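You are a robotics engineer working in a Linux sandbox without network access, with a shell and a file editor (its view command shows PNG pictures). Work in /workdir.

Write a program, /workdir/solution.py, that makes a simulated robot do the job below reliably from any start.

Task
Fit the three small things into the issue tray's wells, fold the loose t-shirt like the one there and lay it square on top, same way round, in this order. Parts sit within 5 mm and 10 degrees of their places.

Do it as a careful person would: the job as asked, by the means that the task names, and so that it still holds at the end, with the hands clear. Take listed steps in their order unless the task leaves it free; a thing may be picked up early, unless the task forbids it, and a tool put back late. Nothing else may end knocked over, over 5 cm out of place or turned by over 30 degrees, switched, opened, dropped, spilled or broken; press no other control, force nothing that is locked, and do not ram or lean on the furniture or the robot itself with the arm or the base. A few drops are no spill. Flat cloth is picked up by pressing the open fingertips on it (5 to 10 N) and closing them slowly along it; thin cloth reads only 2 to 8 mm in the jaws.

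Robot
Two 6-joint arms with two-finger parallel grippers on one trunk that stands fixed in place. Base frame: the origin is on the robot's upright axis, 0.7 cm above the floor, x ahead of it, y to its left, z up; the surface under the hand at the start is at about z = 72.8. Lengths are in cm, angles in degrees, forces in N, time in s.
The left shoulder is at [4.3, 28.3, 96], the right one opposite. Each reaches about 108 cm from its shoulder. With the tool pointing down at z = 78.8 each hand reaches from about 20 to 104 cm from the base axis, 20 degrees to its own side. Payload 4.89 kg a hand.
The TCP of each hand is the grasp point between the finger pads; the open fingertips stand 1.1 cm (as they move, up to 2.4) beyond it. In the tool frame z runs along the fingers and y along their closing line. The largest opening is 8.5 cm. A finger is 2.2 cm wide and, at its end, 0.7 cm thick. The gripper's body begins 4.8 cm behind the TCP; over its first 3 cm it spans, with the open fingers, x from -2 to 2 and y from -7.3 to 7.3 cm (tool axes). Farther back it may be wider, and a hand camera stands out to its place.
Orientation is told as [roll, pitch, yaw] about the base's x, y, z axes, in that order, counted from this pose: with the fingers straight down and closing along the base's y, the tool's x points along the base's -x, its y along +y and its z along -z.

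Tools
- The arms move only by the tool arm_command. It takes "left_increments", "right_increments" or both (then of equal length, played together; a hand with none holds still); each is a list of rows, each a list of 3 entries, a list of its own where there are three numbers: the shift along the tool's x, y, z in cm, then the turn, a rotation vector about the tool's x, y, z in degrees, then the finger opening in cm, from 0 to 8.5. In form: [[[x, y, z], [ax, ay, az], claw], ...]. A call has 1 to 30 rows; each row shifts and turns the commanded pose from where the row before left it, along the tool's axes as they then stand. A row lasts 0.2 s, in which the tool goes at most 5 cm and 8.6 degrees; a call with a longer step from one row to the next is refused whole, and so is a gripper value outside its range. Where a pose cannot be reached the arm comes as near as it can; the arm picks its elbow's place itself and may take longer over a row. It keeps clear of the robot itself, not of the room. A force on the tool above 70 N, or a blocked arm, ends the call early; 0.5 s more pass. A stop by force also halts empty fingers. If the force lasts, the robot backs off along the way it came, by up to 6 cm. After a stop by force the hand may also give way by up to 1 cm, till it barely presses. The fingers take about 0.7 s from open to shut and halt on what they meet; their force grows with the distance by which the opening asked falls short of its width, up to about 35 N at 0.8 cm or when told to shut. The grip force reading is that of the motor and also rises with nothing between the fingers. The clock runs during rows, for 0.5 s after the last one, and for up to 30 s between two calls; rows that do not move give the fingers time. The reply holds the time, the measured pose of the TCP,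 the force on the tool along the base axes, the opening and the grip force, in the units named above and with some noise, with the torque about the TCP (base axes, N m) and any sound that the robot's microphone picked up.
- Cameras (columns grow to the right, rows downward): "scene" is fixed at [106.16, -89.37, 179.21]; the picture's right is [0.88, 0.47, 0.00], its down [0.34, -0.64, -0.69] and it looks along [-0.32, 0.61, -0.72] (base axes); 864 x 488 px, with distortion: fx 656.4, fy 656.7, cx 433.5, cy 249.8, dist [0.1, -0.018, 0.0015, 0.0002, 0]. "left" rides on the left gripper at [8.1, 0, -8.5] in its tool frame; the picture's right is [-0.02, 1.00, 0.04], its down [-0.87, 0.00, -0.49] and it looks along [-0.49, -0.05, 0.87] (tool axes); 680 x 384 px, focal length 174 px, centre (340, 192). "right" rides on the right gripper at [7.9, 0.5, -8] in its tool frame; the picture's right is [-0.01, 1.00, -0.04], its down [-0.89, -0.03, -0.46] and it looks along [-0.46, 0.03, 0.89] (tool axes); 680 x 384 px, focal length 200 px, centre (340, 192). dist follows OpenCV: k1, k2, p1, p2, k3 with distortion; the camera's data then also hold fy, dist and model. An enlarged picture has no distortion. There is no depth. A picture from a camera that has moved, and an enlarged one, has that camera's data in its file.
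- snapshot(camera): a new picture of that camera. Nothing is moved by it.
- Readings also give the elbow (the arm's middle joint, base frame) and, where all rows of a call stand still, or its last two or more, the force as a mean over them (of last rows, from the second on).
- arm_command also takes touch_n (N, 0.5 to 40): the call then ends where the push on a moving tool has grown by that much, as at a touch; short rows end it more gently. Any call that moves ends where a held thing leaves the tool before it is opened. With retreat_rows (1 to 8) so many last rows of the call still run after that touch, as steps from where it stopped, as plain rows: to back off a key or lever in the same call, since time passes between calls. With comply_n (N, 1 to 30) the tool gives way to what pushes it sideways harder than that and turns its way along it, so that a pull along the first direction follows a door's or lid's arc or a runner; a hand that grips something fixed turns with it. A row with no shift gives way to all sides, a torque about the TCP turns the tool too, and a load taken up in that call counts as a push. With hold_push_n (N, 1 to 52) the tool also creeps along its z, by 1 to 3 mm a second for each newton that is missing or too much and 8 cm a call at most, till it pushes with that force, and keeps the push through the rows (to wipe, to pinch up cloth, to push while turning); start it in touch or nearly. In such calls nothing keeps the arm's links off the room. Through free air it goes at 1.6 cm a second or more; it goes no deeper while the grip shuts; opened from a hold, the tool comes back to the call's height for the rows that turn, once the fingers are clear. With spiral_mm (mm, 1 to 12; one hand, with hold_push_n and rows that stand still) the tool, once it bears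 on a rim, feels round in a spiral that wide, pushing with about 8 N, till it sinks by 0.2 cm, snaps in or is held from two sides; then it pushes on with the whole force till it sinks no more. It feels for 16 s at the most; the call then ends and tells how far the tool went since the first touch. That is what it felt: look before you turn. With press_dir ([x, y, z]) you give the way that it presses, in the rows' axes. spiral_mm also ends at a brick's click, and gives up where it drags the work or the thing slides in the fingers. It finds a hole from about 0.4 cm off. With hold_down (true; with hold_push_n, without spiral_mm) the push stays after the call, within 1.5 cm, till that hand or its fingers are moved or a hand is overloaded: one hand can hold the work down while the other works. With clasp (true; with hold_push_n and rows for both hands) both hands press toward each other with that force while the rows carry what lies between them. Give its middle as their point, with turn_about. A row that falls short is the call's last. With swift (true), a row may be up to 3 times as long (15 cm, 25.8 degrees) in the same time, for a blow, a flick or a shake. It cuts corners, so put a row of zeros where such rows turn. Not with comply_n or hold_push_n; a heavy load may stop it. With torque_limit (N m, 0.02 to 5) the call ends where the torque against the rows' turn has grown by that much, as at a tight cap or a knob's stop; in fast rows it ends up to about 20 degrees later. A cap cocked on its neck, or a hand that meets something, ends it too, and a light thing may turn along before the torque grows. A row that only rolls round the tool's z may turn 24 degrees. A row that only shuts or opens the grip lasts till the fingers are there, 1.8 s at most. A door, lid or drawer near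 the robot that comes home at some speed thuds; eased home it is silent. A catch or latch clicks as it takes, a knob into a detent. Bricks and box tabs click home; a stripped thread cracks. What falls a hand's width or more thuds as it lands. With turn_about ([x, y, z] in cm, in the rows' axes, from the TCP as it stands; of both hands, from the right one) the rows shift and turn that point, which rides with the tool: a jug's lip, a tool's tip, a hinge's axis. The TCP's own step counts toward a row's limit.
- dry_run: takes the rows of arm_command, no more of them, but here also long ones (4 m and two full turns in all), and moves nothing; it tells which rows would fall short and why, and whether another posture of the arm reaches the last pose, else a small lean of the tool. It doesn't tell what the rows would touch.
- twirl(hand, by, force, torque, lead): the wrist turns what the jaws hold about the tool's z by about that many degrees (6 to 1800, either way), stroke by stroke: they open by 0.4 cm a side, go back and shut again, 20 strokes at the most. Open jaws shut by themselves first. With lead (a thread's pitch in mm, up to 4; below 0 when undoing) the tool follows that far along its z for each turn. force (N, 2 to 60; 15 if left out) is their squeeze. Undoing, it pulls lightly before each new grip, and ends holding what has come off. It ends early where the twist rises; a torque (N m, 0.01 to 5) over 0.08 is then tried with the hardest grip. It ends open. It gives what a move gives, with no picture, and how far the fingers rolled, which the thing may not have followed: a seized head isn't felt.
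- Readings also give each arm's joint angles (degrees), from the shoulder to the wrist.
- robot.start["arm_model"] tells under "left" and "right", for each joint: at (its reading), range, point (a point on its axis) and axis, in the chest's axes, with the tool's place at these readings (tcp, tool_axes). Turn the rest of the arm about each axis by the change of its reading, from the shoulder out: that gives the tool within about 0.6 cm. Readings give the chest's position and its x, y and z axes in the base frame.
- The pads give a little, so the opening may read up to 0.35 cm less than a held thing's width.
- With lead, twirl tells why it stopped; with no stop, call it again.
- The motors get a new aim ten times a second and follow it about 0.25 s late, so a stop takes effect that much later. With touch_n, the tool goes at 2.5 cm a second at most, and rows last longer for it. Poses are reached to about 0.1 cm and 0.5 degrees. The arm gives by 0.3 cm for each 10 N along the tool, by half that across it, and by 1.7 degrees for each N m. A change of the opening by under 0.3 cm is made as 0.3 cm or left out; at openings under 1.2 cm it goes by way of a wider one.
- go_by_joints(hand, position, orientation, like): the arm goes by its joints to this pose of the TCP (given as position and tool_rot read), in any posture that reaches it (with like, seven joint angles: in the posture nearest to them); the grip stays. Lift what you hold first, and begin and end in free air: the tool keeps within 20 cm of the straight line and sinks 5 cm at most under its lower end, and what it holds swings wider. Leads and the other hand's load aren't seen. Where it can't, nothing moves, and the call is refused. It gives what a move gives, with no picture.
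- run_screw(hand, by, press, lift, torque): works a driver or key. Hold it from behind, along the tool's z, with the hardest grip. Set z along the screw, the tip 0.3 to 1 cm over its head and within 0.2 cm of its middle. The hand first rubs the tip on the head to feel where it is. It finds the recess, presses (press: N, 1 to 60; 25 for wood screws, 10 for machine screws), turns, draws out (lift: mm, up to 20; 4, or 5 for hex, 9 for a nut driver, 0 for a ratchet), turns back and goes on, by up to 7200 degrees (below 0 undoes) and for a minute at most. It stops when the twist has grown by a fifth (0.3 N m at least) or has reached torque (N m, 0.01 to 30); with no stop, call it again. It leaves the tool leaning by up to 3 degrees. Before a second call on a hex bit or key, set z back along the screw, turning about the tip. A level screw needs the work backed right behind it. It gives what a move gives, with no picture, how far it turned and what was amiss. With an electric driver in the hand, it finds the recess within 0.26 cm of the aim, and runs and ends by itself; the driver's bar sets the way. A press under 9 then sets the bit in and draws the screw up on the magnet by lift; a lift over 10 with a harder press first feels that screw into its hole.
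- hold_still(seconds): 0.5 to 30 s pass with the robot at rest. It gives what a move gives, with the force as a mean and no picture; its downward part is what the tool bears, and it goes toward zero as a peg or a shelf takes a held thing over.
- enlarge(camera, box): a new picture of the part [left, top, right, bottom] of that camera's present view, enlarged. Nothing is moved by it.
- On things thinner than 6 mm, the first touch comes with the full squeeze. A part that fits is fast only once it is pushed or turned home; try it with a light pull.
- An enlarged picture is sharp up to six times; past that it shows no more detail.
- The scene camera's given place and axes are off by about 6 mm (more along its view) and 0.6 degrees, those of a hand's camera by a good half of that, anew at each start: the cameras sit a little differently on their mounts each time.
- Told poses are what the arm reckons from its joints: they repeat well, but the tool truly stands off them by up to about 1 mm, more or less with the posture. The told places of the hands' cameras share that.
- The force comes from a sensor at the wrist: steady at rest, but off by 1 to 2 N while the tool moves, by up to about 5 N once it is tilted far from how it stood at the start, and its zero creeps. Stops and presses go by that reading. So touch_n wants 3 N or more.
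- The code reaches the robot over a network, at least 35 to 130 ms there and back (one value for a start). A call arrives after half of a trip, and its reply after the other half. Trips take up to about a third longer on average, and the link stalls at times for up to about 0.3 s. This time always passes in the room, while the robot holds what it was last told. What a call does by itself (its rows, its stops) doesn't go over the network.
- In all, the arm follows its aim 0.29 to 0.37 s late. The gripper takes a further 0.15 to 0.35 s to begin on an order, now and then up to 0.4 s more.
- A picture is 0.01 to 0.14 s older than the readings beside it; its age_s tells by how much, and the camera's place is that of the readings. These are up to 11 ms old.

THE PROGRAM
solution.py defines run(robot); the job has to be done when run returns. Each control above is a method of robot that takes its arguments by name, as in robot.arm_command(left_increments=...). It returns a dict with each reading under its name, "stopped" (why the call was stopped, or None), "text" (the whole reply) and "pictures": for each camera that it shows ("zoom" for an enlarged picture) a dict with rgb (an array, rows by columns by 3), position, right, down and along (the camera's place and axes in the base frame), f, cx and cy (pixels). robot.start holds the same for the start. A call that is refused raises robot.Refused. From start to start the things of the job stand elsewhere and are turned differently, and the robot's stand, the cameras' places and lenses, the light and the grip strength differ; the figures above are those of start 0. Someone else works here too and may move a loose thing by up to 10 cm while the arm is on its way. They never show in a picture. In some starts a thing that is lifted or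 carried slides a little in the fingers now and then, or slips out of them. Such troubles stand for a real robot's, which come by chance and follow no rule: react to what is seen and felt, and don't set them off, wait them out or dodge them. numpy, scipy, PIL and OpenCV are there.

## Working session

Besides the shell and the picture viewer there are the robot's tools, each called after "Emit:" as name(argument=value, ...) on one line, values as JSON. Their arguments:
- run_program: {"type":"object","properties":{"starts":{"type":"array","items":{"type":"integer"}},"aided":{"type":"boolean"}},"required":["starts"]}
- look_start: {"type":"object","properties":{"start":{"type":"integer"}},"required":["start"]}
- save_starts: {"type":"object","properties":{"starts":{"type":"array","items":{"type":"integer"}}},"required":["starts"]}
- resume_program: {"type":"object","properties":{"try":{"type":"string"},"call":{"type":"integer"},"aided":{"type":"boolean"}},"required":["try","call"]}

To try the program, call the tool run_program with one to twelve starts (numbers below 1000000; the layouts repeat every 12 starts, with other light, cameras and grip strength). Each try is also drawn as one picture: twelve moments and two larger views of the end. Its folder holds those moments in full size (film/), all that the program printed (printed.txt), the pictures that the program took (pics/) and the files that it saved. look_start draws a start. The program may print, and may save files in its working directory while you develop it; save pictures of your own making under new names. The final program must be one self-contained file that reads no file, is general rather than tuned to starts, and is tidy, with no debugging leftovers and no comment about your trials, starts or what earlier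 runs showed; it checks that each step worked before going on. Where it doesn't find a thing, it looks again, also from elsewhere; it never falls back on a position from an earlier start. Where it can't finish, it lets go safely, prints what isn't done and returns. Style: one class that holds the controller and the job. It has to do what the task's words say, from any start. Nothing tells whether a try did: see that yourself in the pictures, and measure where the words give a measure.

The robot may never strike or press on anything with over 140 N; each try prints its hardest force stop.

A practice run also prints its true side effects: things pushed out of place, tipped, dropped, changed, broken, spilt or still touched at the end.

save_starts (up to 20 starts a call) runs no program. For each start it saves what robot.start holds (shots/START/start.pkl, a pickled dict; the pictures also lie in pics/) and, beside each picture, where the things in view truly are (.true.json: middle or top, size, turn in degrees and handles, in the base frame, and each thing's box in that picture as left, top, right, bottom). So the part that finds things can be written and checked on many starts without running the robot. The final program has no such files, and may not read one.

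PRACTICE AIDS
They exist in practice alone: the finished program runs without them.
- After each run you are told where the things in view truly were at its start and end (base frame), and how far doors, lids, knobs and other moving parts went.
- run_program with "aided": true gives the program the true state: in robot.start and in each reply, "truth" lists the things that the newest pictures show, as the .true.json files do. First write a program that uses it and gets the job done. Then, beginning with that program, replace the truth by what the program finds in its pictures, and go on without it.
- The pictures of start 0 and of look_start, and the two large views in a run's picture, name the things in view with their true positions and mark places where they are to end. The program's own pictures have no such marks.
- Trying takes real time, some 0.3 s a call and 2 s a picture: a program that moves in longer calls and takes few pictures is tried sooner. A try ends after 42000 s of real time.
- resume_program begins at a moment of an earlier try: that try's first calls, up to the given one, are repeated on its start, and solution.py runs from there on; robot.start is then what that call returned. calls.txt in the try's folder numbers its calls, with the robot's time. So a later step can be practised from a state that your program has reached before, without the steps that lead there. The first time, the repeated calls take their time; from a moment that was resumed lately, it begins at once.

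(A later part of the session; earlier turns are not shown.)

View /workdir/pics/o.png

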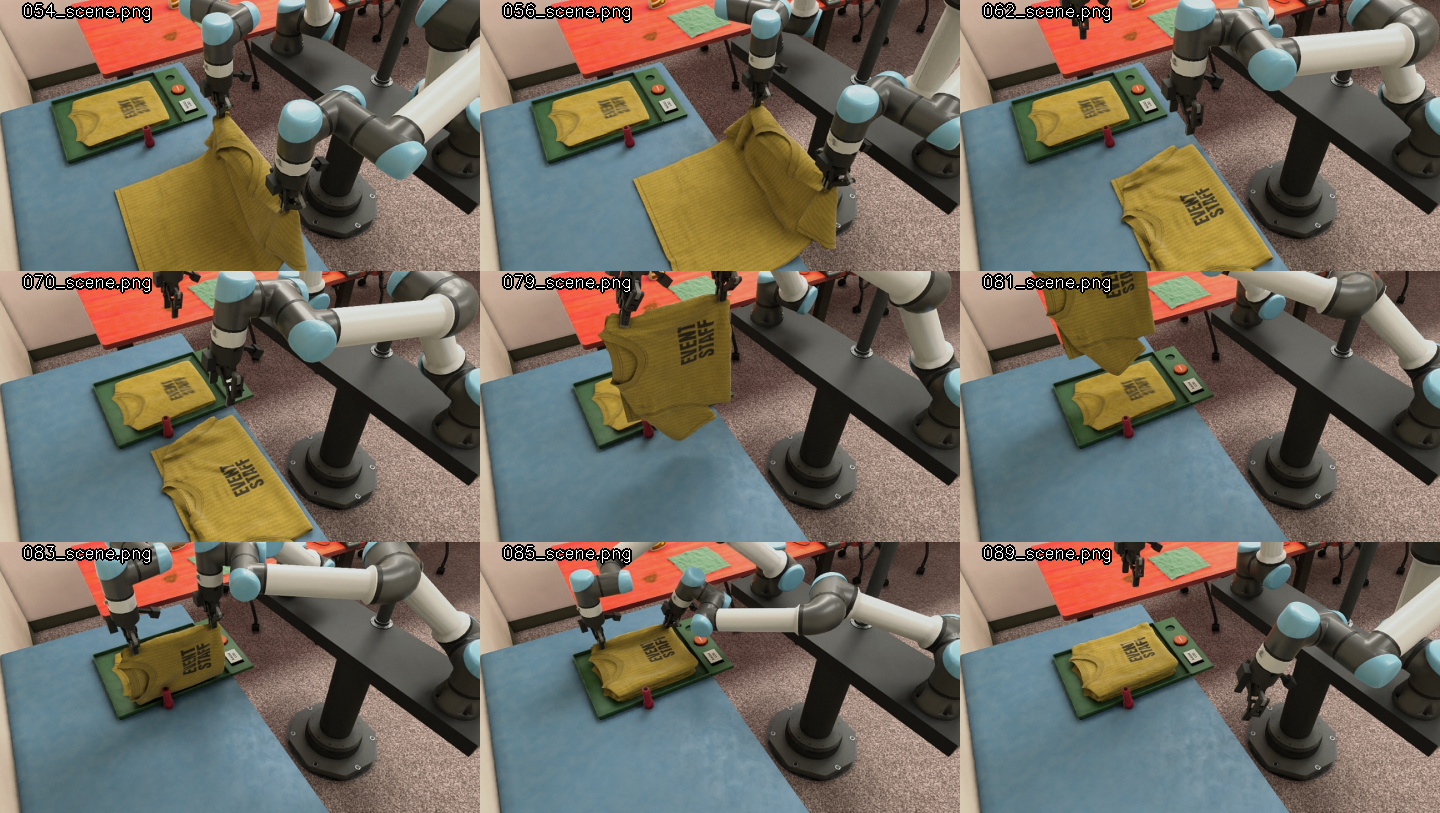

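```bash
cd /workdir && ls && ls dev runs && cat dev/base.py
```

```text
dev
pics
runs
shots
solution.py
start0
dev:
base.py
cv.py
e1.py
e2.py
e3.py
e4.py
e5.py
e6.py
fake.py
k3.py
lg.py
sheet.py
util.py

runs:
002_start4
003_start9
004_start1
004_start10
004_start11
004_start16
004_start6
004_start9
007_start0
007_start10
007_start16
007_start25
007_start32
007_start47
007_start51
007_start9
008_start12
008_start16
008_start24
008_start3
008_start31
008_start34
008_start38
008_start39
008_start43
008_start45
008_start49
008_start58
009_start12
009_start16
009_start24
009_start3
009_start31
009_start34
009_start38
009_start39
009_start43
009_start45
009_start49
009_start58
010_start12
010_start16
010_start24
010_start3
010_start31
010_start34
010_start38
010_start39
010_start43
010_start45
010_start49
010_start58
import time, os, json, pickle
import numpy as np
from scipy.spatial.transform import Rotation as Rot, Slerp
import builtins
def print(*a, **k):
    with open('log.txt','a') as f: builtins.print(*a, **k, file=f)
DOWN = np.diag([-1.0, 1.0, -1.0])
HANDS = ("left", "right")
def ori(yaw=0.0, lean=0.0, toward=0.0):
    """fingers lean by `lean` deg toward azimuth `toward`"""
    a = np.radians(toward)
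    ax = np.array([np.sin(a), -np.cos(a), 0.0])
    return Rot.from_rotvec(ax*np.radians(lean)).as_matrix() @ Rot.from_euler('z', yaw, degrees=True).as_matrix() @ DOWN
class C:
    def __init__(s, robot):
        s.r = robot; s.last = robot.start; s.n = 0
        s.cmd = {h: s.pose(h) for h in HANDS}
        s.claw = {h: min(8.5, s.last[h+'_grip_width']) for h in HANDS}
        for h in HANDS:
            if s.claw[h] < 1.5 and s.last[h+'_grasp_force']>5: s.claw[h] = 0.0
        s.t0 = time.time()
    def pose(s, h):
        return np.array(s.last[h+'_position'], float), Rot.from_euler('xyz', s.last[h+'_tool_rot'], degrees=True).as_matrix() @ DOWN
    def log(s, tag, hands=HANDS):
        l = s.last
        print(f"[{time.time()-s.t0:6.1f} t={l['clock']}] {tag} stop={l['stopped']}", *[f"\n     {h[0]} {l[h+'_position']} {l[h+'_tool_rot']} F{l[h+'_wrist_force']} w{l[h+'_grip_width']} g{l[h+'_grasp_force']} cmd{np.round(s.cmd[h][0],2)}" for h in hands])
    def play(s, paths, tag='', **kw):
        """paths: hand -> list of (p,R,claw)"""
        n = len(next(iter(paths.values())))
        for i in range(0, n, 30):
            args = {}
            for h, path in paths.items():
                p, R = s.cmd[h]; rows = []
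                for q, Q, c in path[i:i+30]:
                    rows.append([[float(v) for v in R.T@(q-p)], [float(v) for v in Rot.from_matrix(R.T@Q).as_rotvec(degrees=True)], float(np.clip(c,0,8.5))])
                    p, R = np.array(q,float), Q; s.claw[h] = c
                s.cmd[h] = (p, R); args[h+'_increments'] = rows
            s.last = s.r.arm_command(**args, **kw)
            s.log(tag, list(paths))
            note = s.last['text'].split('chest axes')[1].split('\n')[1:]
            if note and not s.last['stopped']: print('     NOTE', note)
            for h in paths:
                p, R = s.pose(h)
                if s.last['stopped'] or 'hold_push_n' in kw or np.linalg.norm(p-s.cmd[h][0]) > 1.0:
                    far = Rot.from_matrix(R@s.cmd[h][1].T).magnitude() > 0.025
                    s.cmd[h] = (p, R if far else s.cmd[h][1])
            if s.last['stopped']: return False
        return True
    def seg(s, goals, speed=20., turn=35., rows=1, frm=None):
        full = {}; n = rows
        for h, g in goals.items():
            p0, R0, c0 = frm[h] if frm else (*s.cmd[h], s.claw[h])
            g = tuple(g)+(None,)*(3-len(g))
            p = p0 if g[0] is None else np.array(g[0], float); R = R0 if g[1] is None else g[1]; c = c0 if g[2] is None else g[2]
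            w = Rot.from_matrix(R@R0.T).as_rotvec()
            full[h] = (p0, R0, c0, p, w, c)
            n = max(n, int(np.ceil(np.linalg.norm(p-p0)/(speed*.2))), int(np.ceil(np.degrees(np.linalg.norm(w))/(turn*.2))))
        return {h: [(p0+(p-p0)*k/n, Rot.from_rotvec(w*k/n).as_matrix()@R0, c0+(c-c0)*k/n) for k in range(1, n+1)] for h, (p0, R0, c0, p, w, c) in full.items()}
    def move(s, goals, speed=20., turn=35., rows=1, tag='move', **kw):
        return s.play(s.seg(goals, speed, turn, rows), tag, **kw)
    def via(s, wps, speed=20., turn=35., tag='via', **kw):
        out = {h: [] for h in wps[0]}; frm = None
        for g in wps:
            sg = s.seg(g, speed, turn, 1, frm)
            for h in out: out[h] += sg[h]
            frm = {h: out[h][-1] for h in out}
        return s.play(out, tag, **kw)
    def snap(s, cam):
        r = s.r.snapshot(camera=cam); s.seen = r
        return r['pictures'][cam]
    def zoom(s, cam, box):
        r = s.r.enlarge(camera=cam, box=box); s.seen = r
        return r['pictures']['zoom']
    def shirt(s):
        for t in s.seen.get('truth', []):
            if t['name']=='yellow t-shirt': print('   TRUTH', {k:v for k,v in t.items() if k not in('name','box')}); return t
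def unit(deg): return np.array([np.cos(np.radians(deg)), np.sin(np.radians(deg)), 0.0])
UP = np.array([0,0,1.0])
def tip_len(w): return 2.4-5.7*(0.9945-np.sqrt(1-((w/2-0.6)/5.7)**2))
def slack(h, p, R):
    s = 1 if h=='left' else -1
    z = R[:,2]; W = np.asarray(p)-24.2*z
    d = W[:2]-[6,42*s]; D = np.linalg.norm(d)
    a = np.degrees(np.arctan2(d[1],d[0])+s*np.arcsin(13.4/D))
    e, n = unit(a), unit(a+90)
    a5 = np.cross(z,n); a5/=np.linalg.norm(a5)
    return 81.7-np.hypot(np.sqrt(D*D-13.4**2)-10*a5@e, W[2]-96-10*a5[2])
def azim(h,p):
    d=np.asarray(p)[:2]-[6,42 if h=='left' else -42]; return np.degrees(np.arctan2(d[1],d[0]))
def things(c):
    T={}
    for cam in ('scene','left','right'):
        c.snap(cam)
        for t in c.seen['truth']: T[t['name']]=t
    return T
def small(c):
    c.move({'left': ([72,22,118], ori(0), 8.5), 'right': ([72,-40,112], ori(0), 8.5)})
    T = things(c); tray=T['issue tray']; z0=tray['foot_top_z'][0]; psi=tray['yaw']+90
    oc=np.array(T['yellow t-shirt']['own_corners']); hh=oc[0]-oc[1]; psi=np.degrees(np.arctan2(hh[1],hh[0]))-90
    c.move({'left': ([55,60,110],)})
    o=np.array([*tray['centre'][:2],z0]); u,v=unit(psi),unit(psi+90)
    for name,vv,w,h in (('earpiece case',-1,5.4,0.7),('log book',10,5.0,0.6),('torch',-11,2.8,5.0))[::-1]:
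        well=o-21.5*u+vv*v
        t=T[name]
        for k in range(3):
            p=np.array([*t['centre'][:2],z0+h]); yaw=0; lean=0; tw=azim('right',p); dy=0
            if name=='log book':
                yaw=t['yaw']+180; tw=yaw; dy=psi+90-yaw
            else: yaw=tw
            while slack('right',p+[0,0,12]-ori(yaw,lean,tw)[:,2]*2,ori(yaw,lean,tw))<1 and lean<45: lean+=1
            R=ori(yaw,lean,tw); g=p-R[:,2]*tip_len(w)+UP*1.1*np.sin(np.radians(lean))
            c.move({'right':(g+[0,0,12],R,min(8.5,w+2.5))},tag='hover '+name)
            c.snap('right')
            t2=[q for q in c.seen['truth'] if q['name']==name]
            if not t2 or np.linalg.norm(np.subtract(t2[0]['centre'],t['centre']))<0.2: break
            print('MOVED',t,t2); t=t2[0]
        c.move({'right':(g,)})
        c.move({'right':(None,None,w-1.0)},tag='grip')
        c.move({'right':(g+[0,0,12],)}); c.snap('right')
        Q=Rot.from_euler('z',dy,degrees=True).as_matrix()
        g2=well+Q@(g-[p[0],p[1],z0])
        c.via([{'right':(g2+[0,0,12],Q@R)},{'right':(g2+[0,0,2.2],)}]); c.snap('right')
        print([(q['centre'],q['yaw'],q['tilt']) for q in c.seen['truth'] if q['name']==name], well)
        c.move({'right':(g2+[0,0,0],)},speed=1.5,touch_n=4,tag='seat')
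        print('seat height',c.pose('right')[0][2]-g2[2])
        c.move({'right':(None,None,w+1.2)},tag='open')
        c.move({'right':(g2+[0,0,13],)}); c.snap('right')
        print([(q['centre'],q['yaw'],q['tilt']) for q in c.seen['truth'] if q['name']==name], well)
    return o,psi

class K(C):
    def frame(s,o,psi):
        s.o,s.psi=np.array(o),psi; s.u,s.v=unit(psi),unit(psi+90); s.st={}
    def W(s,u,v,z=0): return s.o+u*s.u+v*s.v+z*UP
    def L(s,p):
        d=np.asarray(p)-s.o; return np.stack([d@s.u,d@s.v,d@UP],-1)
    def fit(s,h,tip,yaw,w,along=False,lean=0,margin=1.2):
        tw=azim(h,tip)
        if along: tw = yaw if np.cos(np.radians(tw-yaw))>0 else yaw+180
        top = 50 if tip[2]<s.o[2]+10 else 80
        best=None
        for l in np.arange(lean,top+.1,0.5):
            R=ori(yaw,l,tw); p=tip-R[:,2]*tip_len(w)+UP*1.1*np.sin(np.radians(l)); k=slack(h,p,R)
            if best is None or k>best[0]: best=(k,p,R)
            if k>margin: break
        if best[0]<0.2: print('UNREACH',h,tip,best[0])
        return best[1:]
    def pinch(s,pts,w=3.5,rows=4,push=7,top=0.3,lean={},high=10):
        """pts: hand -> (u,v,yaw rel. to table)"""
        G={h:s.fit(h,s.W(u,v,top+0.5),y+s.psi,w,True,lean.get(h,0),0.8) for h,(u,v,y) in pts.items()}
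        s.via([{h:(p+UP*high,R,w) for h,(p,R) in G.items()},{h:(p,R,w) for h,(p,R) in G.items()}],speed=24,turn=42,tag='to pinch')
        kw={}
        if len(G)==1:
            R=next(iter(G.values()))[1]; kw['press_dir']=[float(x) for x in R.T@-UP]
        s.play({h:[(p,R,w)]*4+[(p,R,w*(1-k/rows)) for k in range(1,rows+1)] for h,(p,R) in G.items()},'pinch',hold_push_n=push,**kw)
        for h,(u,v,y) in pts.items(): s.st[h]=np.array([u,v,top,y])
        bad={h:pts[h] for h in pts if s.last[h+'_grip_width']<0.1}
        if bad and push<12:
            s.play({h:[(s.cmd[h][0]+UP*2,s.cmd[h][1],0)] for h in bad},'retry')
            for h in bad: s.snap(h)
            s.pinch(bad,w+1,rows+1,push+3,top,lean,2)
    def carry(s,wps,speed=20,tag='carry',hold=0,lean={}):
        out=[]
        for g in wps:
            n=max(1,int(max(np.linalg.norm(np.array(g[h][:3])-s.st[h][:3]) for h in g)/(speed*.2)/2+.5))
            for k in range(1,n+1):
                q={}
                for h in g:
                    a=s.st[h]+(np.array(g[h][:4])-s.st[h])*k/n
                    w=g[h][4] if len(g[h])>4 else None
                    q[h]=(*s.fit(h,s.W(*a[:3]),a[3]+s.psi,0,lean=lean.get(h,0)),w)
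                out.append(q)
            for h in g: s.st[h]=np.array(g[h][:4],float)
        s.via(out+[out[-1]]*hold,speed=min(24.5,speed*1.3),turn=42,tag=tag)
    def let_go(s,hands,w=3.0,up=12):
        P={h:s.cmd[h] for h in hands}
        s.play({h:[(p,R,w)]+[(p+UP*up*k/4,R,w) for k in range(1,5)] for h,(p,R) in P.items()},'let go')
    def see(s,tag):
        s.snap('scene')
        for t in s.seen.get('truth', []):
            if t['name']=='yellow t-shirt':
                r=dict(oc=s.L(t['own_corners']),neck=s.L(t['neck']),co=s.L(t['corners']))
                print('  SEE',tag,{k:np.round(v,1).tolist() for k,v in r.items()},'top',round(t['top_z']-s.o[2],1),t['lies_open'],{k:v for k,v in t.items() if k not in('name','box','own_corners','neck','corners','top_z','lies_open','centre')}); return r
    def over(s,tag):
        s.move({'left':(s.W(-14,58,40),ori(s.psi,8,s.psi),8.5),'right':(s.W(-4,0,36),ori(s.psi,12,s.psi),8.5)},speed=24,turn=42,tag='over')
        s.zoom('right' if tag=='S4' else 'left',[100,0,580,271]); return s.see(tag)
```

```bash
cd /workdir && cat dev/k3.py dev/e6.py dev/cv.py
```

```text
class K3(K):
    def zoom(s,*a): s.seenzoom=K.zoom(s,*a); return s.seenzoom
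    def play(s,paths,tag='',depth=0,**kw):
        n=len(next(iter(paths.values())))
        for i in range(0,n,30):
            part={h:p[i:i+30] for h,p in paths.items()}
            ok=K.play(s,part,tag,**kw)
            if 'hold_push_n' in kw:
                for h in paths: s.cmd[h]=(s.cmd[h][0]-UP*0.35,s.cmd[h][1])
                continue
            if not ok: return False
            if max(np.linalg.norm(s.pose(h)[0]-part[h][-1][0]) for h in paths)>1.5:
                print('SHORT',[l for l in s.last['text'].split('\n') if not l.startswith(('left_','right_','chest','clock'))],{k:v for k,v in s.last.items() if not k.startswith(('left_','right_','chest','pict','text','truth'))})
                if depth>=3: return False
                k=int(np.argmin([sum(np.linalg.norm(s.pose(h)[0]-part[h][j][0]) for h in paths) for j in range(len(next(iter(part.values()))))]))
                k=min(i+k+1,n-1)
                for h in paths: s.cmd[h]=s.pose(h)
                b=s.seg({h:paths[h][k] for h in paths})
                return s.play({h:b[h]+paths[h][k+1:] for h in paths},tag,depth+1,**kw)
        return True
    def aim(s,h,tip,yaw,w=0,want=(0,0),margin=2.0):
        want=want[0]*s.u[:2]+want[1]*s.v[:2]; out=unit(azim(h,tip))[:2]*np.interp(tip[2]-s.o[2],[4,16,50],[50,65,80]); best=None
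        for f in np.linspace(0,1,101):
            L=want+(out-want)*f; l=np.linalg.norm(L); R=ori(yaw,l,np.degrees(np.arctan2(L[1],L[0])))
            p=tip-R[:,2]*tip_len(w)+UP*1.1*np.sin(np.radians(l)); k=slack(h,p,R)
            if best is None or k>best[0]: best=(k,p,R)
            if k>margin: break
        if best[0]<0.8: print('TIGHT',h,np.round(s.L(tip),1),round(best[0],2))
        return best[1:]
    def hover(s,h,p,R,high):
        q=p+UP*high
        while slack(h,q,R)<1.5: q=q-unit(azim(h,q))*0.25
        return q
    def pinch(s,pts,w=3.5,rows=4,push=7,top=0.3,lean={},high=10):
        w=w if isinstance(w,dict) else {h:w for h in pts}
        G={h:s.fit(h,s.W(u,v,top+0.5),y+s.psi,w[h],True,lean.get(h,0),1.5) for h,(u,v,y) in pts.items()}
        s.via([{h:(s.hover(h,p,R,high),R,w[h]) for h,(p,R) in G.items()},{h:(p,R,w[h]) for h,(p,R) in G.items()}],speed=24,turn=42,tag='to pinch')
        kw={}
        if len(G)==1:
            R=next(iter(G.values()))[1]; kw['press_dir']=[float(x) for x in R.T@-UP]
        s.play({h:[(p,R,w[h])]*4+[(p,R,w[h]*(1-k/rows)) for k in range(1,rows+1)] for h,(p,R) in G.items()},'pinch',hold_push_n=push,**kw)
        for h,(u,v,y) in pts.items(): s.st[h]=np.array([u,v,top,y])
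        print('PINCH',w,push,{h:s.last[h+'_grip_width'] for h in pts})
    def carry(s,wps,speed=20,tag='carry',hold=0,want={}):
        out=[]
        for g in wps:
            n=max(1,int(np.ceil(max(np.linalg.norm(np.array(g[h][:3])-s.st[h][:3]) for h in g)/(speed*.2))))
            for k in range(1,n+1):
                q={}
                for h in g:
                    a=s.st[h]+(np.array(g[h][:4])-s.st[h])*k/n
                    q[h]=s.aim(h,s.W(*a[:3]),a[3]+s.psi,0,want.get(h,(0,0)))
                out.append(q)
            for h in g: s.st[h]=np.array(g[h][:4],float)
        s.via(out+[out[-1]]*hold,speed=24.5,turn=42,tag=tag)
    def let_go(s,hands,w=3.0,up=12):
        P={h:(*s.cmd[h],s.hover(h,*s.cmd[h],up)) for h in hands}
        s.play({h:[(p,R,w)]+[(p+(q-p)*k/4,R,w) for k in range(1,5)] for h,(p,R,q) in P.items()},'let go')
    def tray(s):
        T=things(s); t=T['issue tray']; f=T.get('folded yellow t-shirt',t)
        print('TRAY',np.round(s.L(t['centre']),1),t['yaw']+90-s.psi,np.round(s.L(f['centre']),1),{k:(np.round(s.L(T[k]['centre']),1).tolist(),T[k]['tilt']) for k in('torch',) if k in T})
        return s.L(t['centre'])[:2],t['yaw']+90-s.psi
    def slide(s,at,d,turn=0):
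        R=ori(s.psi); p=s.W(at[0],at[1],0.9+2.4)
        s.via([{'right':(p+UP*12,R,2.6)},{'right':(p,R,2.6)}],speed=24,turn=42,tag='to rim')
        s.move({'right':(None,None,0)},tag='rim')
        s.move({'right':(p+d[0]*s.u+d[1]*s.v,ori(s.psi+turn))},speed=6,tag='slide')
        s.let_go(['right'],w=2.2)
VAR={3:dict(wl=3),12:dict(wl=2.5,a=22),24:dict(wl=3.5,deep=2),31:dict(wl=2,a=24,w=7),38:dict(wl=3,deep=2,sh=(-14,14)),39:dict(wl=4,w=5,deep=-1),
     43:dict(wl=3,push=5,a=26,sh=(-14,13),turn=-10),45:dict(wl=2.5,w=7,deep=1,tens=1),58:dict(wl=3.5,a=22,push=5,tens=1),16:dict(wl=3,a=24,deep=1,inn=4),
     49:dict(wl=2.5,push=9,w=5,deep=3),34:dict(wl=2,a=22,sh=(-14,13),inn=4,w=7)}
def rot(a): return np.array([[np.cos(np.radians(a)),-np.sin(np.radians(a))],[np.sin(np.radians(a)),np.cos(np.radians(a))]])
def straighten(c,V):
    t=c.see('start'); oc=t['oc']; l=oc[3]-oc[2]; l[2]=0; l/=np.linalg.norm(l); up=np.array([l[1],-l[0],0]); mid=(oc[2]+oc[3])/2
    a=V.get('a',19); b=np.interp(a,[19,21,36],[7.7,7.0,-2.8]); yaw=np.degrees(np.arctan2(up[1],up[0]))
    pts={h:(*(mid+k*a*l+b*up)[:2],yaw) for h,k in(('left',1),('right',-1))}
    w={'left':V['wl'],'right':4.5}; c.pinch(pts,w,4,V.get('push',7))
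    for k in range(3):
        g={h:c.last[h+'_grip_width'] for h in HANDS}; bad=[h for h in HANDS if not 0.1<g[h]<0.5]
        if not bad: break
        c.let_go(bad,w=3,up=3)
        for h in bad: w[h]+=0.7 if g[h]<=0.1 else -0.7
        c.pinch({h:pts[h] for h in bad},w,4,high=3)
    vc=(oc[0][1]+oc[1][1])/2+1; r=a-1.2
    both=lambda u,z,dv=0:{'left':(u,vc+r+dv,z,0),'right':(u,vc-r+dv,z,0)}
    c.carry([{h:(p[0]-9,p[1]+4,16,yaw*.7) for h,p in pts.items()},both(-20,26)],speed=20); c.see('raised')
    c.carry([both(-40,22)],speed=20); t=c.see('pulled')
    hem=(t['oc'][0]+t['oc'][1])/2; ue=hem[0]-(13.25-b)+1; dv=hem[1]-vc
    c.carry([both(ue-25,24,dv),both(ue-10,14,dv),both(ue,2,dv)],speed=18)
    c.let_go(HANDS)
    return c.over('H1')
def lay(c,V,t):
    P=cloth_points(c.seenzoom,c.o,c.psi,box=(-30.3,22,19,100)); vf=t['neck'][1]-13.3; ue=np.median(profile(P,1,vf-3,vf+3,-1)[:,1])
    far=np.array([t['neck'][0]-3,vf]); near=np.array([ue+V.get('inn',2.5),vf]); print('line',far,near)
    c.slide((-10,17.25),V.get('sh',(-12,13)),V.get('turn',0)); c.move({'right':(c.W(-18,12,36),ori(c.psi,8,c.psi),6)},speed=24); o,ang=c.tray()
    w=V.get('w',6)
    c.move({'left':(c.W(near[0]-4,near[1]+6,20),ori(c.psi,10,c.psi),w)},speed=24,turn=42)
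    c.pinch({'right':(*far,0),'left':(*near,0)},w,6,top=0.6)
    D=far[0]-near[0]+V.get('tens',0.3); k=V.get('deep',0)
    def both(v,z,vl=None):
        return {'right':(*(o+rot(ang)@[15.4,v]),z,ang),'left':(*(o+rot(ang)@[15.4-D,v if vl is None else vl]),z,ang)}
    c.carry([{'right':(far[0],vf+4,25,0),'left':(far[0]-D,vf+4,25,0)},{'right':(far[0]-1,vf-6,52,0),'left':(far[0]-1-D,vf-6,52,0)}],speed=22); c.see('lifted')
    c.carry([both(10,55),both(-8,54)],speed=15,hold=2); c.see('up')
    c.carry([both(-1.7,45),both(14.3+k,28-k)],speed=15); c.see('flap laid')
    c.carry([both(2.3,19.5),both(-6.7,11),both(-11.5,5.5)],speed=15); c.see('laid')
    c.let_go(HANDS,w=4)
    c.move({'right':(c.W(o[0]-4,o[1],38),ori(c.psi,12,c.psi),8.5),'left':(c.W(-25,70,30),ori(-30,20,-30),8.5)},speed=24,turn=42,tag='over')
    c.zoom('right',[100,0,580,271]); c.see('H2')
    at=o+rot(ang)@[-10,17.6]; c.slide(at,np.array([-10,17.6])-at,-ang)
    c.move({'right':(c.W(-4,0,38),ori(c.psi,12,c.psi),8.5)},speed=24,turn=42,tag='over')
    c.zoom('right',[100,0,580,271]); c.see('end'); c.tray()
def run(robot):
    n=int(os.getcwd().split('start')[-1]); V=VAR[n]
    c = K3(robot); c.frame(*small(c))
    lay(c,V,straighten(c,V))
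import cv2
from scipy import ndimage as ndi
def project(cam,P):
    P=np.asarray(P,float)-np.asarray(cam['position'])
    z=P@np.asarray(cam['along']); zz=np.maximum(z,1e-3)
    return np.stack([cam['f']*(P@np.asarray(cam['right']))/zz+cam['cx'],cam['f']*(P@np.asarray(cam['down']))/zz+cam['cy']],-1)
def cloth_points(cam,o,psi,box=(-29.5,22,15,100),z=0.6,s=5):
    us=np.arange(box[0],box[1],1/s); vs=np.arange(box[2],box[3],1/s); U,V=np.meshgrid(us,vs,indexing='ij')
    uv=project(cam,o+U[...,None]*unit(psi)+V[...,None]*unit(psi+90)+z*UP).astype(np.float32)-.5
    im=cv2.GaussianBlur(cv2.remap(np.ascontiguousarray(cam['rgb']),uv[...,0],uv[...,1],cv2.INTER_LINEAR).astype(np.float32),(0,0),1)
    y=(im[...,:2].min(-1)-im[...,2])/(im.sum(-1)+30)
    if (y>0.13).sum()<100: return None
    m=ndi.binary_opening(y>0.45*np.median(y[y>0.13]),iterations=2)
    lab,n=ndi.label(m); m=ndi.binary_fill_holes(lab==1+np.argmax(np.bincount(lab.ravel())[1:]))
    return np.stack([U[m],V[m]],-1)
def profile(P,axis,lo,hi,side,step=1.0):
    """extreme of the other coordinate in bins along `axis`"""
    out=[]
    for t in np.arange(lo,hi,step):
        q=P[np.abs(P[:,axis]-t)<step/2,1-axis]
        if len(q): out.append((t,q.max() if side>0 else q.min()))
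    return np.array(out)
def line(E):
    from scipy.stats import theilslopes
    k=theilslopes(E[:,1],E[:,0])[0]; return np.poly1d([k,np.median(E[:,1]-k*E[:,0])])
def neck(P,guess,span=5):
    E=profile(P,0,guess-12-span,guess+12+span,1,0.4); best=None
    a=np.linspace(-11,11,45); model=np.interp(np.abs(a),[0,4,7.4,9.4,13],[-2.6,-2.0,0,-0.8,-2.3])
    for c in np.arange(guess-span,guess+span,0.2):
        d=np.interp(c+a,E[:,0],E[:,1])-model; f=np.polyfit(a,d,1); e=np.mean(np.abs(d-np.polyval(f,a)))+abs(f[0])
        if best is None or e<best[0]: best=(e,c,f[1])
    return best
def spread_marks(P):
    v0,v1=np.percentile(P[:,1],[1,99.9])
    far=line(profile(P,1,v0+6,v0+38,1))
    e,cu,cv_=neck(P,far(v1)-25)
    hem=line(profile(P,0,far(v0)-22,far(v0)-6,-1))
    return far,hem,(e,cu,cv_)
def strip_marks(P):
    v0,v1=np.percentile(P[:,1],[1,99.9])
    far=line(profile(P,1,v0+4,v1-6,1)); near=line(profile(P,1,v0+4,v1-6,-1))
    e,cu,cv_=neck(P,(far(v1)+near(v1))/2,3)
    hem=np.median(profile(P,0,near(v0)+2,far(v0)-2,-1)[:,1])
    return far,near,hem,(e,cu,cv_)
```

```bash
cd /workdir && cat dev/util.py dev/sheet.py dev/fake.py dev/lg.py
```

```text
import numpy as np, cv2, json, pickle
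from PIL import Image
def project(cam,P):
    P=np.asarray(P,float)-np.asarray(cam['position'])
    z=P@np.asarray(cam['along']); zz=np.maximum(z,1e-3)
    x=P@np.asarray(cam['right'])/zz; y=P@np.asarray(cam['down'])/zz
    d=cam.get('dist')
    if d is not None:
        k1,k2,p1,p2,k3=d; r=np.minimum(x*x+y*y,2.0); g=1+k1*r+k2*r*r+k3*r**3
        x,y=x*g+2*p1*x*y+p2*(r+2*x*x), y*g+p1*(r+2*y*y)+2*p2*x*y
    u=cam['f']*x+cam['cx']; v=cam.get('fy',cam['f'])*y+cam['cy']
    return np.stack([np.where(z>0,u,-1e4),np.where(z>0,v,-1e4)],-1)
def ortho(cam,z,x0=50,x1=125,y0=-75,y1=65,s=10,grid=True):
    xs=x1-(np.arange(int((x1-x0)*s))+.5)/s; ys=y1-(np.arange(int((y1-y0)*s))+.5)/s
    X,Y=np.meshgrid(xs,ys,indexing='ij')
    uv=project(cam,np.stack([X,Y,np.full_like(X,z)],-1)).astype(np.float32)-0.5
    im=cv2.remap(np.ascontiguousarray(cam['rgb']),uv[...,0],uv[...,1],cv2.INTER_CUBIC)
    if grid:
        o=im.copy()
        for x in range(int(np.ceil(x0/10))*10,int(x1)+1,10):
            r=int((x1-x)*s); cv2.line(o,(0,r),(im.shape[1],r),(255,255,255),1)
        for y in range(int(np.ceil(y0/10))*10,int(y1)+1,10):
            c=int((y1-y)*s); cv2.line(o,(c,0),(c,im.shape[0]),(255,255,255),1)
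        im=cv2.addWeighted(im,.75,o,.25,0)
        for x in range(int(np.ceil(x0/10))*10,int(x1)+1,10):
            cv2.putText(im,str(x),(2,int((x1-x)*s)-2),0,.4,(255,255,255))
        for y in range(int(np.ceil(y0/10))*10,int(y1)+1,10):
            cv2.putText(im,str(y),(int((y1-y)*s)+2,12),0,.4,(255,255,255))
    return im
def load(path):
    c=json.load(open(path.replace('.png','.json'))); c['rgb']=np.array(Image.open(path).convert('RGB')); return c
def save(p,im): Image.fromarray(im).save(p)
def truth(s):
    T={}
    for c in ['scene','left','right']:
        for t in json.load(open(f'/workdir/shots/{s}/pics/000_{c}.true.json'))['things']: T[t['name']]=t
    return T
def start(s): return pickle.load(open(f'/workdir/shots/{s}/start.pkl','rb'))
import sys,glob,re
sys.path.insert(0,'/workdir/dev')
from util import *
from base import unit,UP
def frame(n):
    T=truth(n%12); t=T['issue tray']; oc=np.array(T['yellow t-shirt']['own_corners']); h=oc[0]-oc[1]; psi=np.degrees(np.arctan2(h[1],h[0]))-90
    return np.array([*t['centre'][:2],t['foot_top_z'][0]]),psi
def num(d): return int(re.search(r'start(\d+)',d).group(1))
def top(cam,n,u0=-35,u1=20,v0=5,v1=105,s=5,z=0.5):
    o,psi=frame(n); us=u1-(np.arange(int((u1-u0)*s))+.5)/s; vs=v1-(np.arange(int((v1-v0)*s))+.5)/s
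    U,V=np.meshgrid(us,vs,indexing='ij'); P=o+U[...,None]*unit(psi)+V[...,None]*unit(psi+90)+z*UP
    uv=project(cam,P).astype(np.float32)-.5; im=cv2.remap(cam['rgb'],uv[...,0],uv[...,1],cv2.INTER_CUBIC); g=im.copy()
    for u in range(-100,100,10): cv2.line(g,(0,int((u1-u)*s)),(9999,int((u1-u)*s)),(255,255,255))
    for v in range(-100,200,10): cv2.line(g,(int((v1-v)*s),0),(int((v1-v)*s),9999),(255,255,255))
    im=cv2.addWeighted(im,.8,g,.2,0)
    for u in range(-100,100,10): cv2.putText(im,str(u),(1,int((u1-u)*s)),0,.33,(255,255,255))
    for v in range(-100,200,10): cv2.putText(im,str(v),(int((v1-v)*s),im.shape[0]-3),0,.33,(255,255,255))
    return im
def tile(ims,cols,names=None,out='/workdir/pics/o.png'):
    h=max(i.shape[0] for i in ims); w=max(i.shape[1] for i in ims); rows=-(-len(ims)//cols); W=np.zeros((h*rows,w*cols,3),np.uint8)
    for k,i in enumerate(ims):
        i=np.ascontiguousarray(i)
        if i.ndim==2: i=np.dstack([i]*3)
        if names: cv2.putText(i,str(names[k]),(22,16),0,.55,(0,0,0),3); cv2.putText(i,str(names[k]),(22,16),0,.55,(255,255,255),1)
        W[k//cols*h:k//cols*h+i.shape[0],k%cols*w:k%cols*w+i.shape[1]]=i
    save(out,W)
if __name__=='__main__':
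    m=sys.argv[1]
    if m=='seq':   # seq RUN kind from to
        fs=sorted(glob.glob(f'/workdir/runs/{sys.argv[2]}/pics/*_{sys.argv[3]}.png'))[int(sys.argv[4]):int(sys.argv[5])]
        tile([cv2.resize(load(f)['rgb'],(480,271),interpolation=cv2.INTER_AREA) for f in fs],3,[f.split('/')[-1] for f in fs])
    if m=='top':   # top RUNNO index [u0 u1 v0 v1 s z cols]
        ims=[];nm=[]; a=[float(x) for x in sys.argv[4:]]
        for d in sorted(glob.glob(f'/workdir/runs/{sys.argv[2]}_start*'),key=num):
            fs=sorted(glob.glob(d+'/pics/*_zoom.png'))
            for i in map(int,sys.argv[3].split(',')):
                if -len(fs)<=i<len(fs): ims.append(top(load(fs[i]),num(d),*a[:6])); nm.append(num(d))
        tile(ims,int(a[6]) if len(a)>6 else 3,nm)
"""Kinematic stand-in that checks row limits and syntax before a real try."""
import numpy as np, pickle, sys, os
from scipy.spatial.transform import Rotation as Rot
sys.path.insert(0,'/workdir/dev')
import util
D=np.diag([-1.,1,-1])
import glob
Z=util.load(sorted(glob.glob('/workdir/runs/007_start10/pics/*zoom.png'))[1])
class Fake:
    class Refused(Exception): pass
    def __init__(s,n):
        s.start=util.start(n); s.T=list(util.truth(n%12).values()); s.start['truth']=s.T; s.t=0
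        s.P={h:(np.array(s.start[h+'_position']),D.copy()) for h in('left','right')}; s.w={'left':8.5,'right':8.5}
    def reply(s):
        r=dict(s.start); r['clock']=round(s.t,1)
        for h,(p,R) in s.P.items():
            r[h+'_position']=list(np.round(p,2).tolist()); r[h+'_tool_rot']=np.round(Rot.from_matrix(R@D).as_euler('xyz',degrees=True),1).tolist(); r[h+'_grip_width']=max(s.w[h],.28)
        r['pictures']=dict(r['pictures'],zoom=Z); return r
    def arm_command(s,left_increments=None,right_increments=None,**k):
        m=3 if k.get('swift') else 1
        if left_increments and right_increments: assert len(left_increments)==len(right_increments)
        for h,rows in(('left',left_increments),('right',right_increments)):
            if not rows: continue
            assert len(rows)<=30; p,R=s.P[h]; n=len(rows)
            for d,w,c in rows:
                assert np.linalg.norm(d)<=5*m and np.linalg.norm(w)<=8.6*m and 0<=c<=8.5,(d,w,c)
                p=p+R@d; R=R@Rot.from_rotvec(w,degrees=True).as_matrix(); s.w[h]=c
            s.P[h]=(p,R)
        s.t+=n*.2+.6; return s.reply()
    def snapshot(s,**k): return s.reply()
    enlarge=hold_still=snapshot
if __name__=='__main__':
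    for n in map(int,sys.argv[1:]):
        d=f'/tmp/fake/x_start{n}'; os.makedirs(d,exist_ok=True); os.chdir(d); open('log.txt','w')
        g={}; exec(compile(open('/workdir/solution.py').read().replace(': return\n',': pass\n'),'/workdir/solution.py','exec'),g); f=Fake(n); g['run'](f); print(n,'ok',round(f.t,1),[l.strip() for l in open('log.txt') if 'UNREACH' in l][:5])
import sys,re,glob
def num(d): return int(re.search(r'start(\d+)',d).group(1))
run=sys.argv[1]; frm=sys.argv[2]; only=[int(x) for x in sys.argv[3:]]
for d in sorted(glob.glob(f'/workdir/runs/{run}_start*'),key=num):
    if only and num(d) not in only: continue
    t=open(d+'/log.txt').read(); t=t[t.find(frm):]
    out=[]
    for m in re.finditer(r'\] ([\w ]+) stop=(\w+).*((?:\n     [lr] .*)+)',t):
        hs=re.findall(r'([lr]) \[.*F\[(.*?)\] w(\S+) g(\S+)',m.group(3))
        if m.group(1) in('over','let go','to pinch','move'): continue
        out.append(m.group(1)[:1].upper()+('!' if m.group(2)!='None' else '')+':'+'/'.join(f"{float(w):.2f}"[1:]+(f"({max(abs(float(x)) for x in f.split(',')):.0f})" if max(abs(float(x)) for x in f.split(','))>3.5 else '') for h,f,w,g in hs))
    print(num(d),' '.join(out), set(re.findall(r'NOTE.*|stop=[^N].*',t)))
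```

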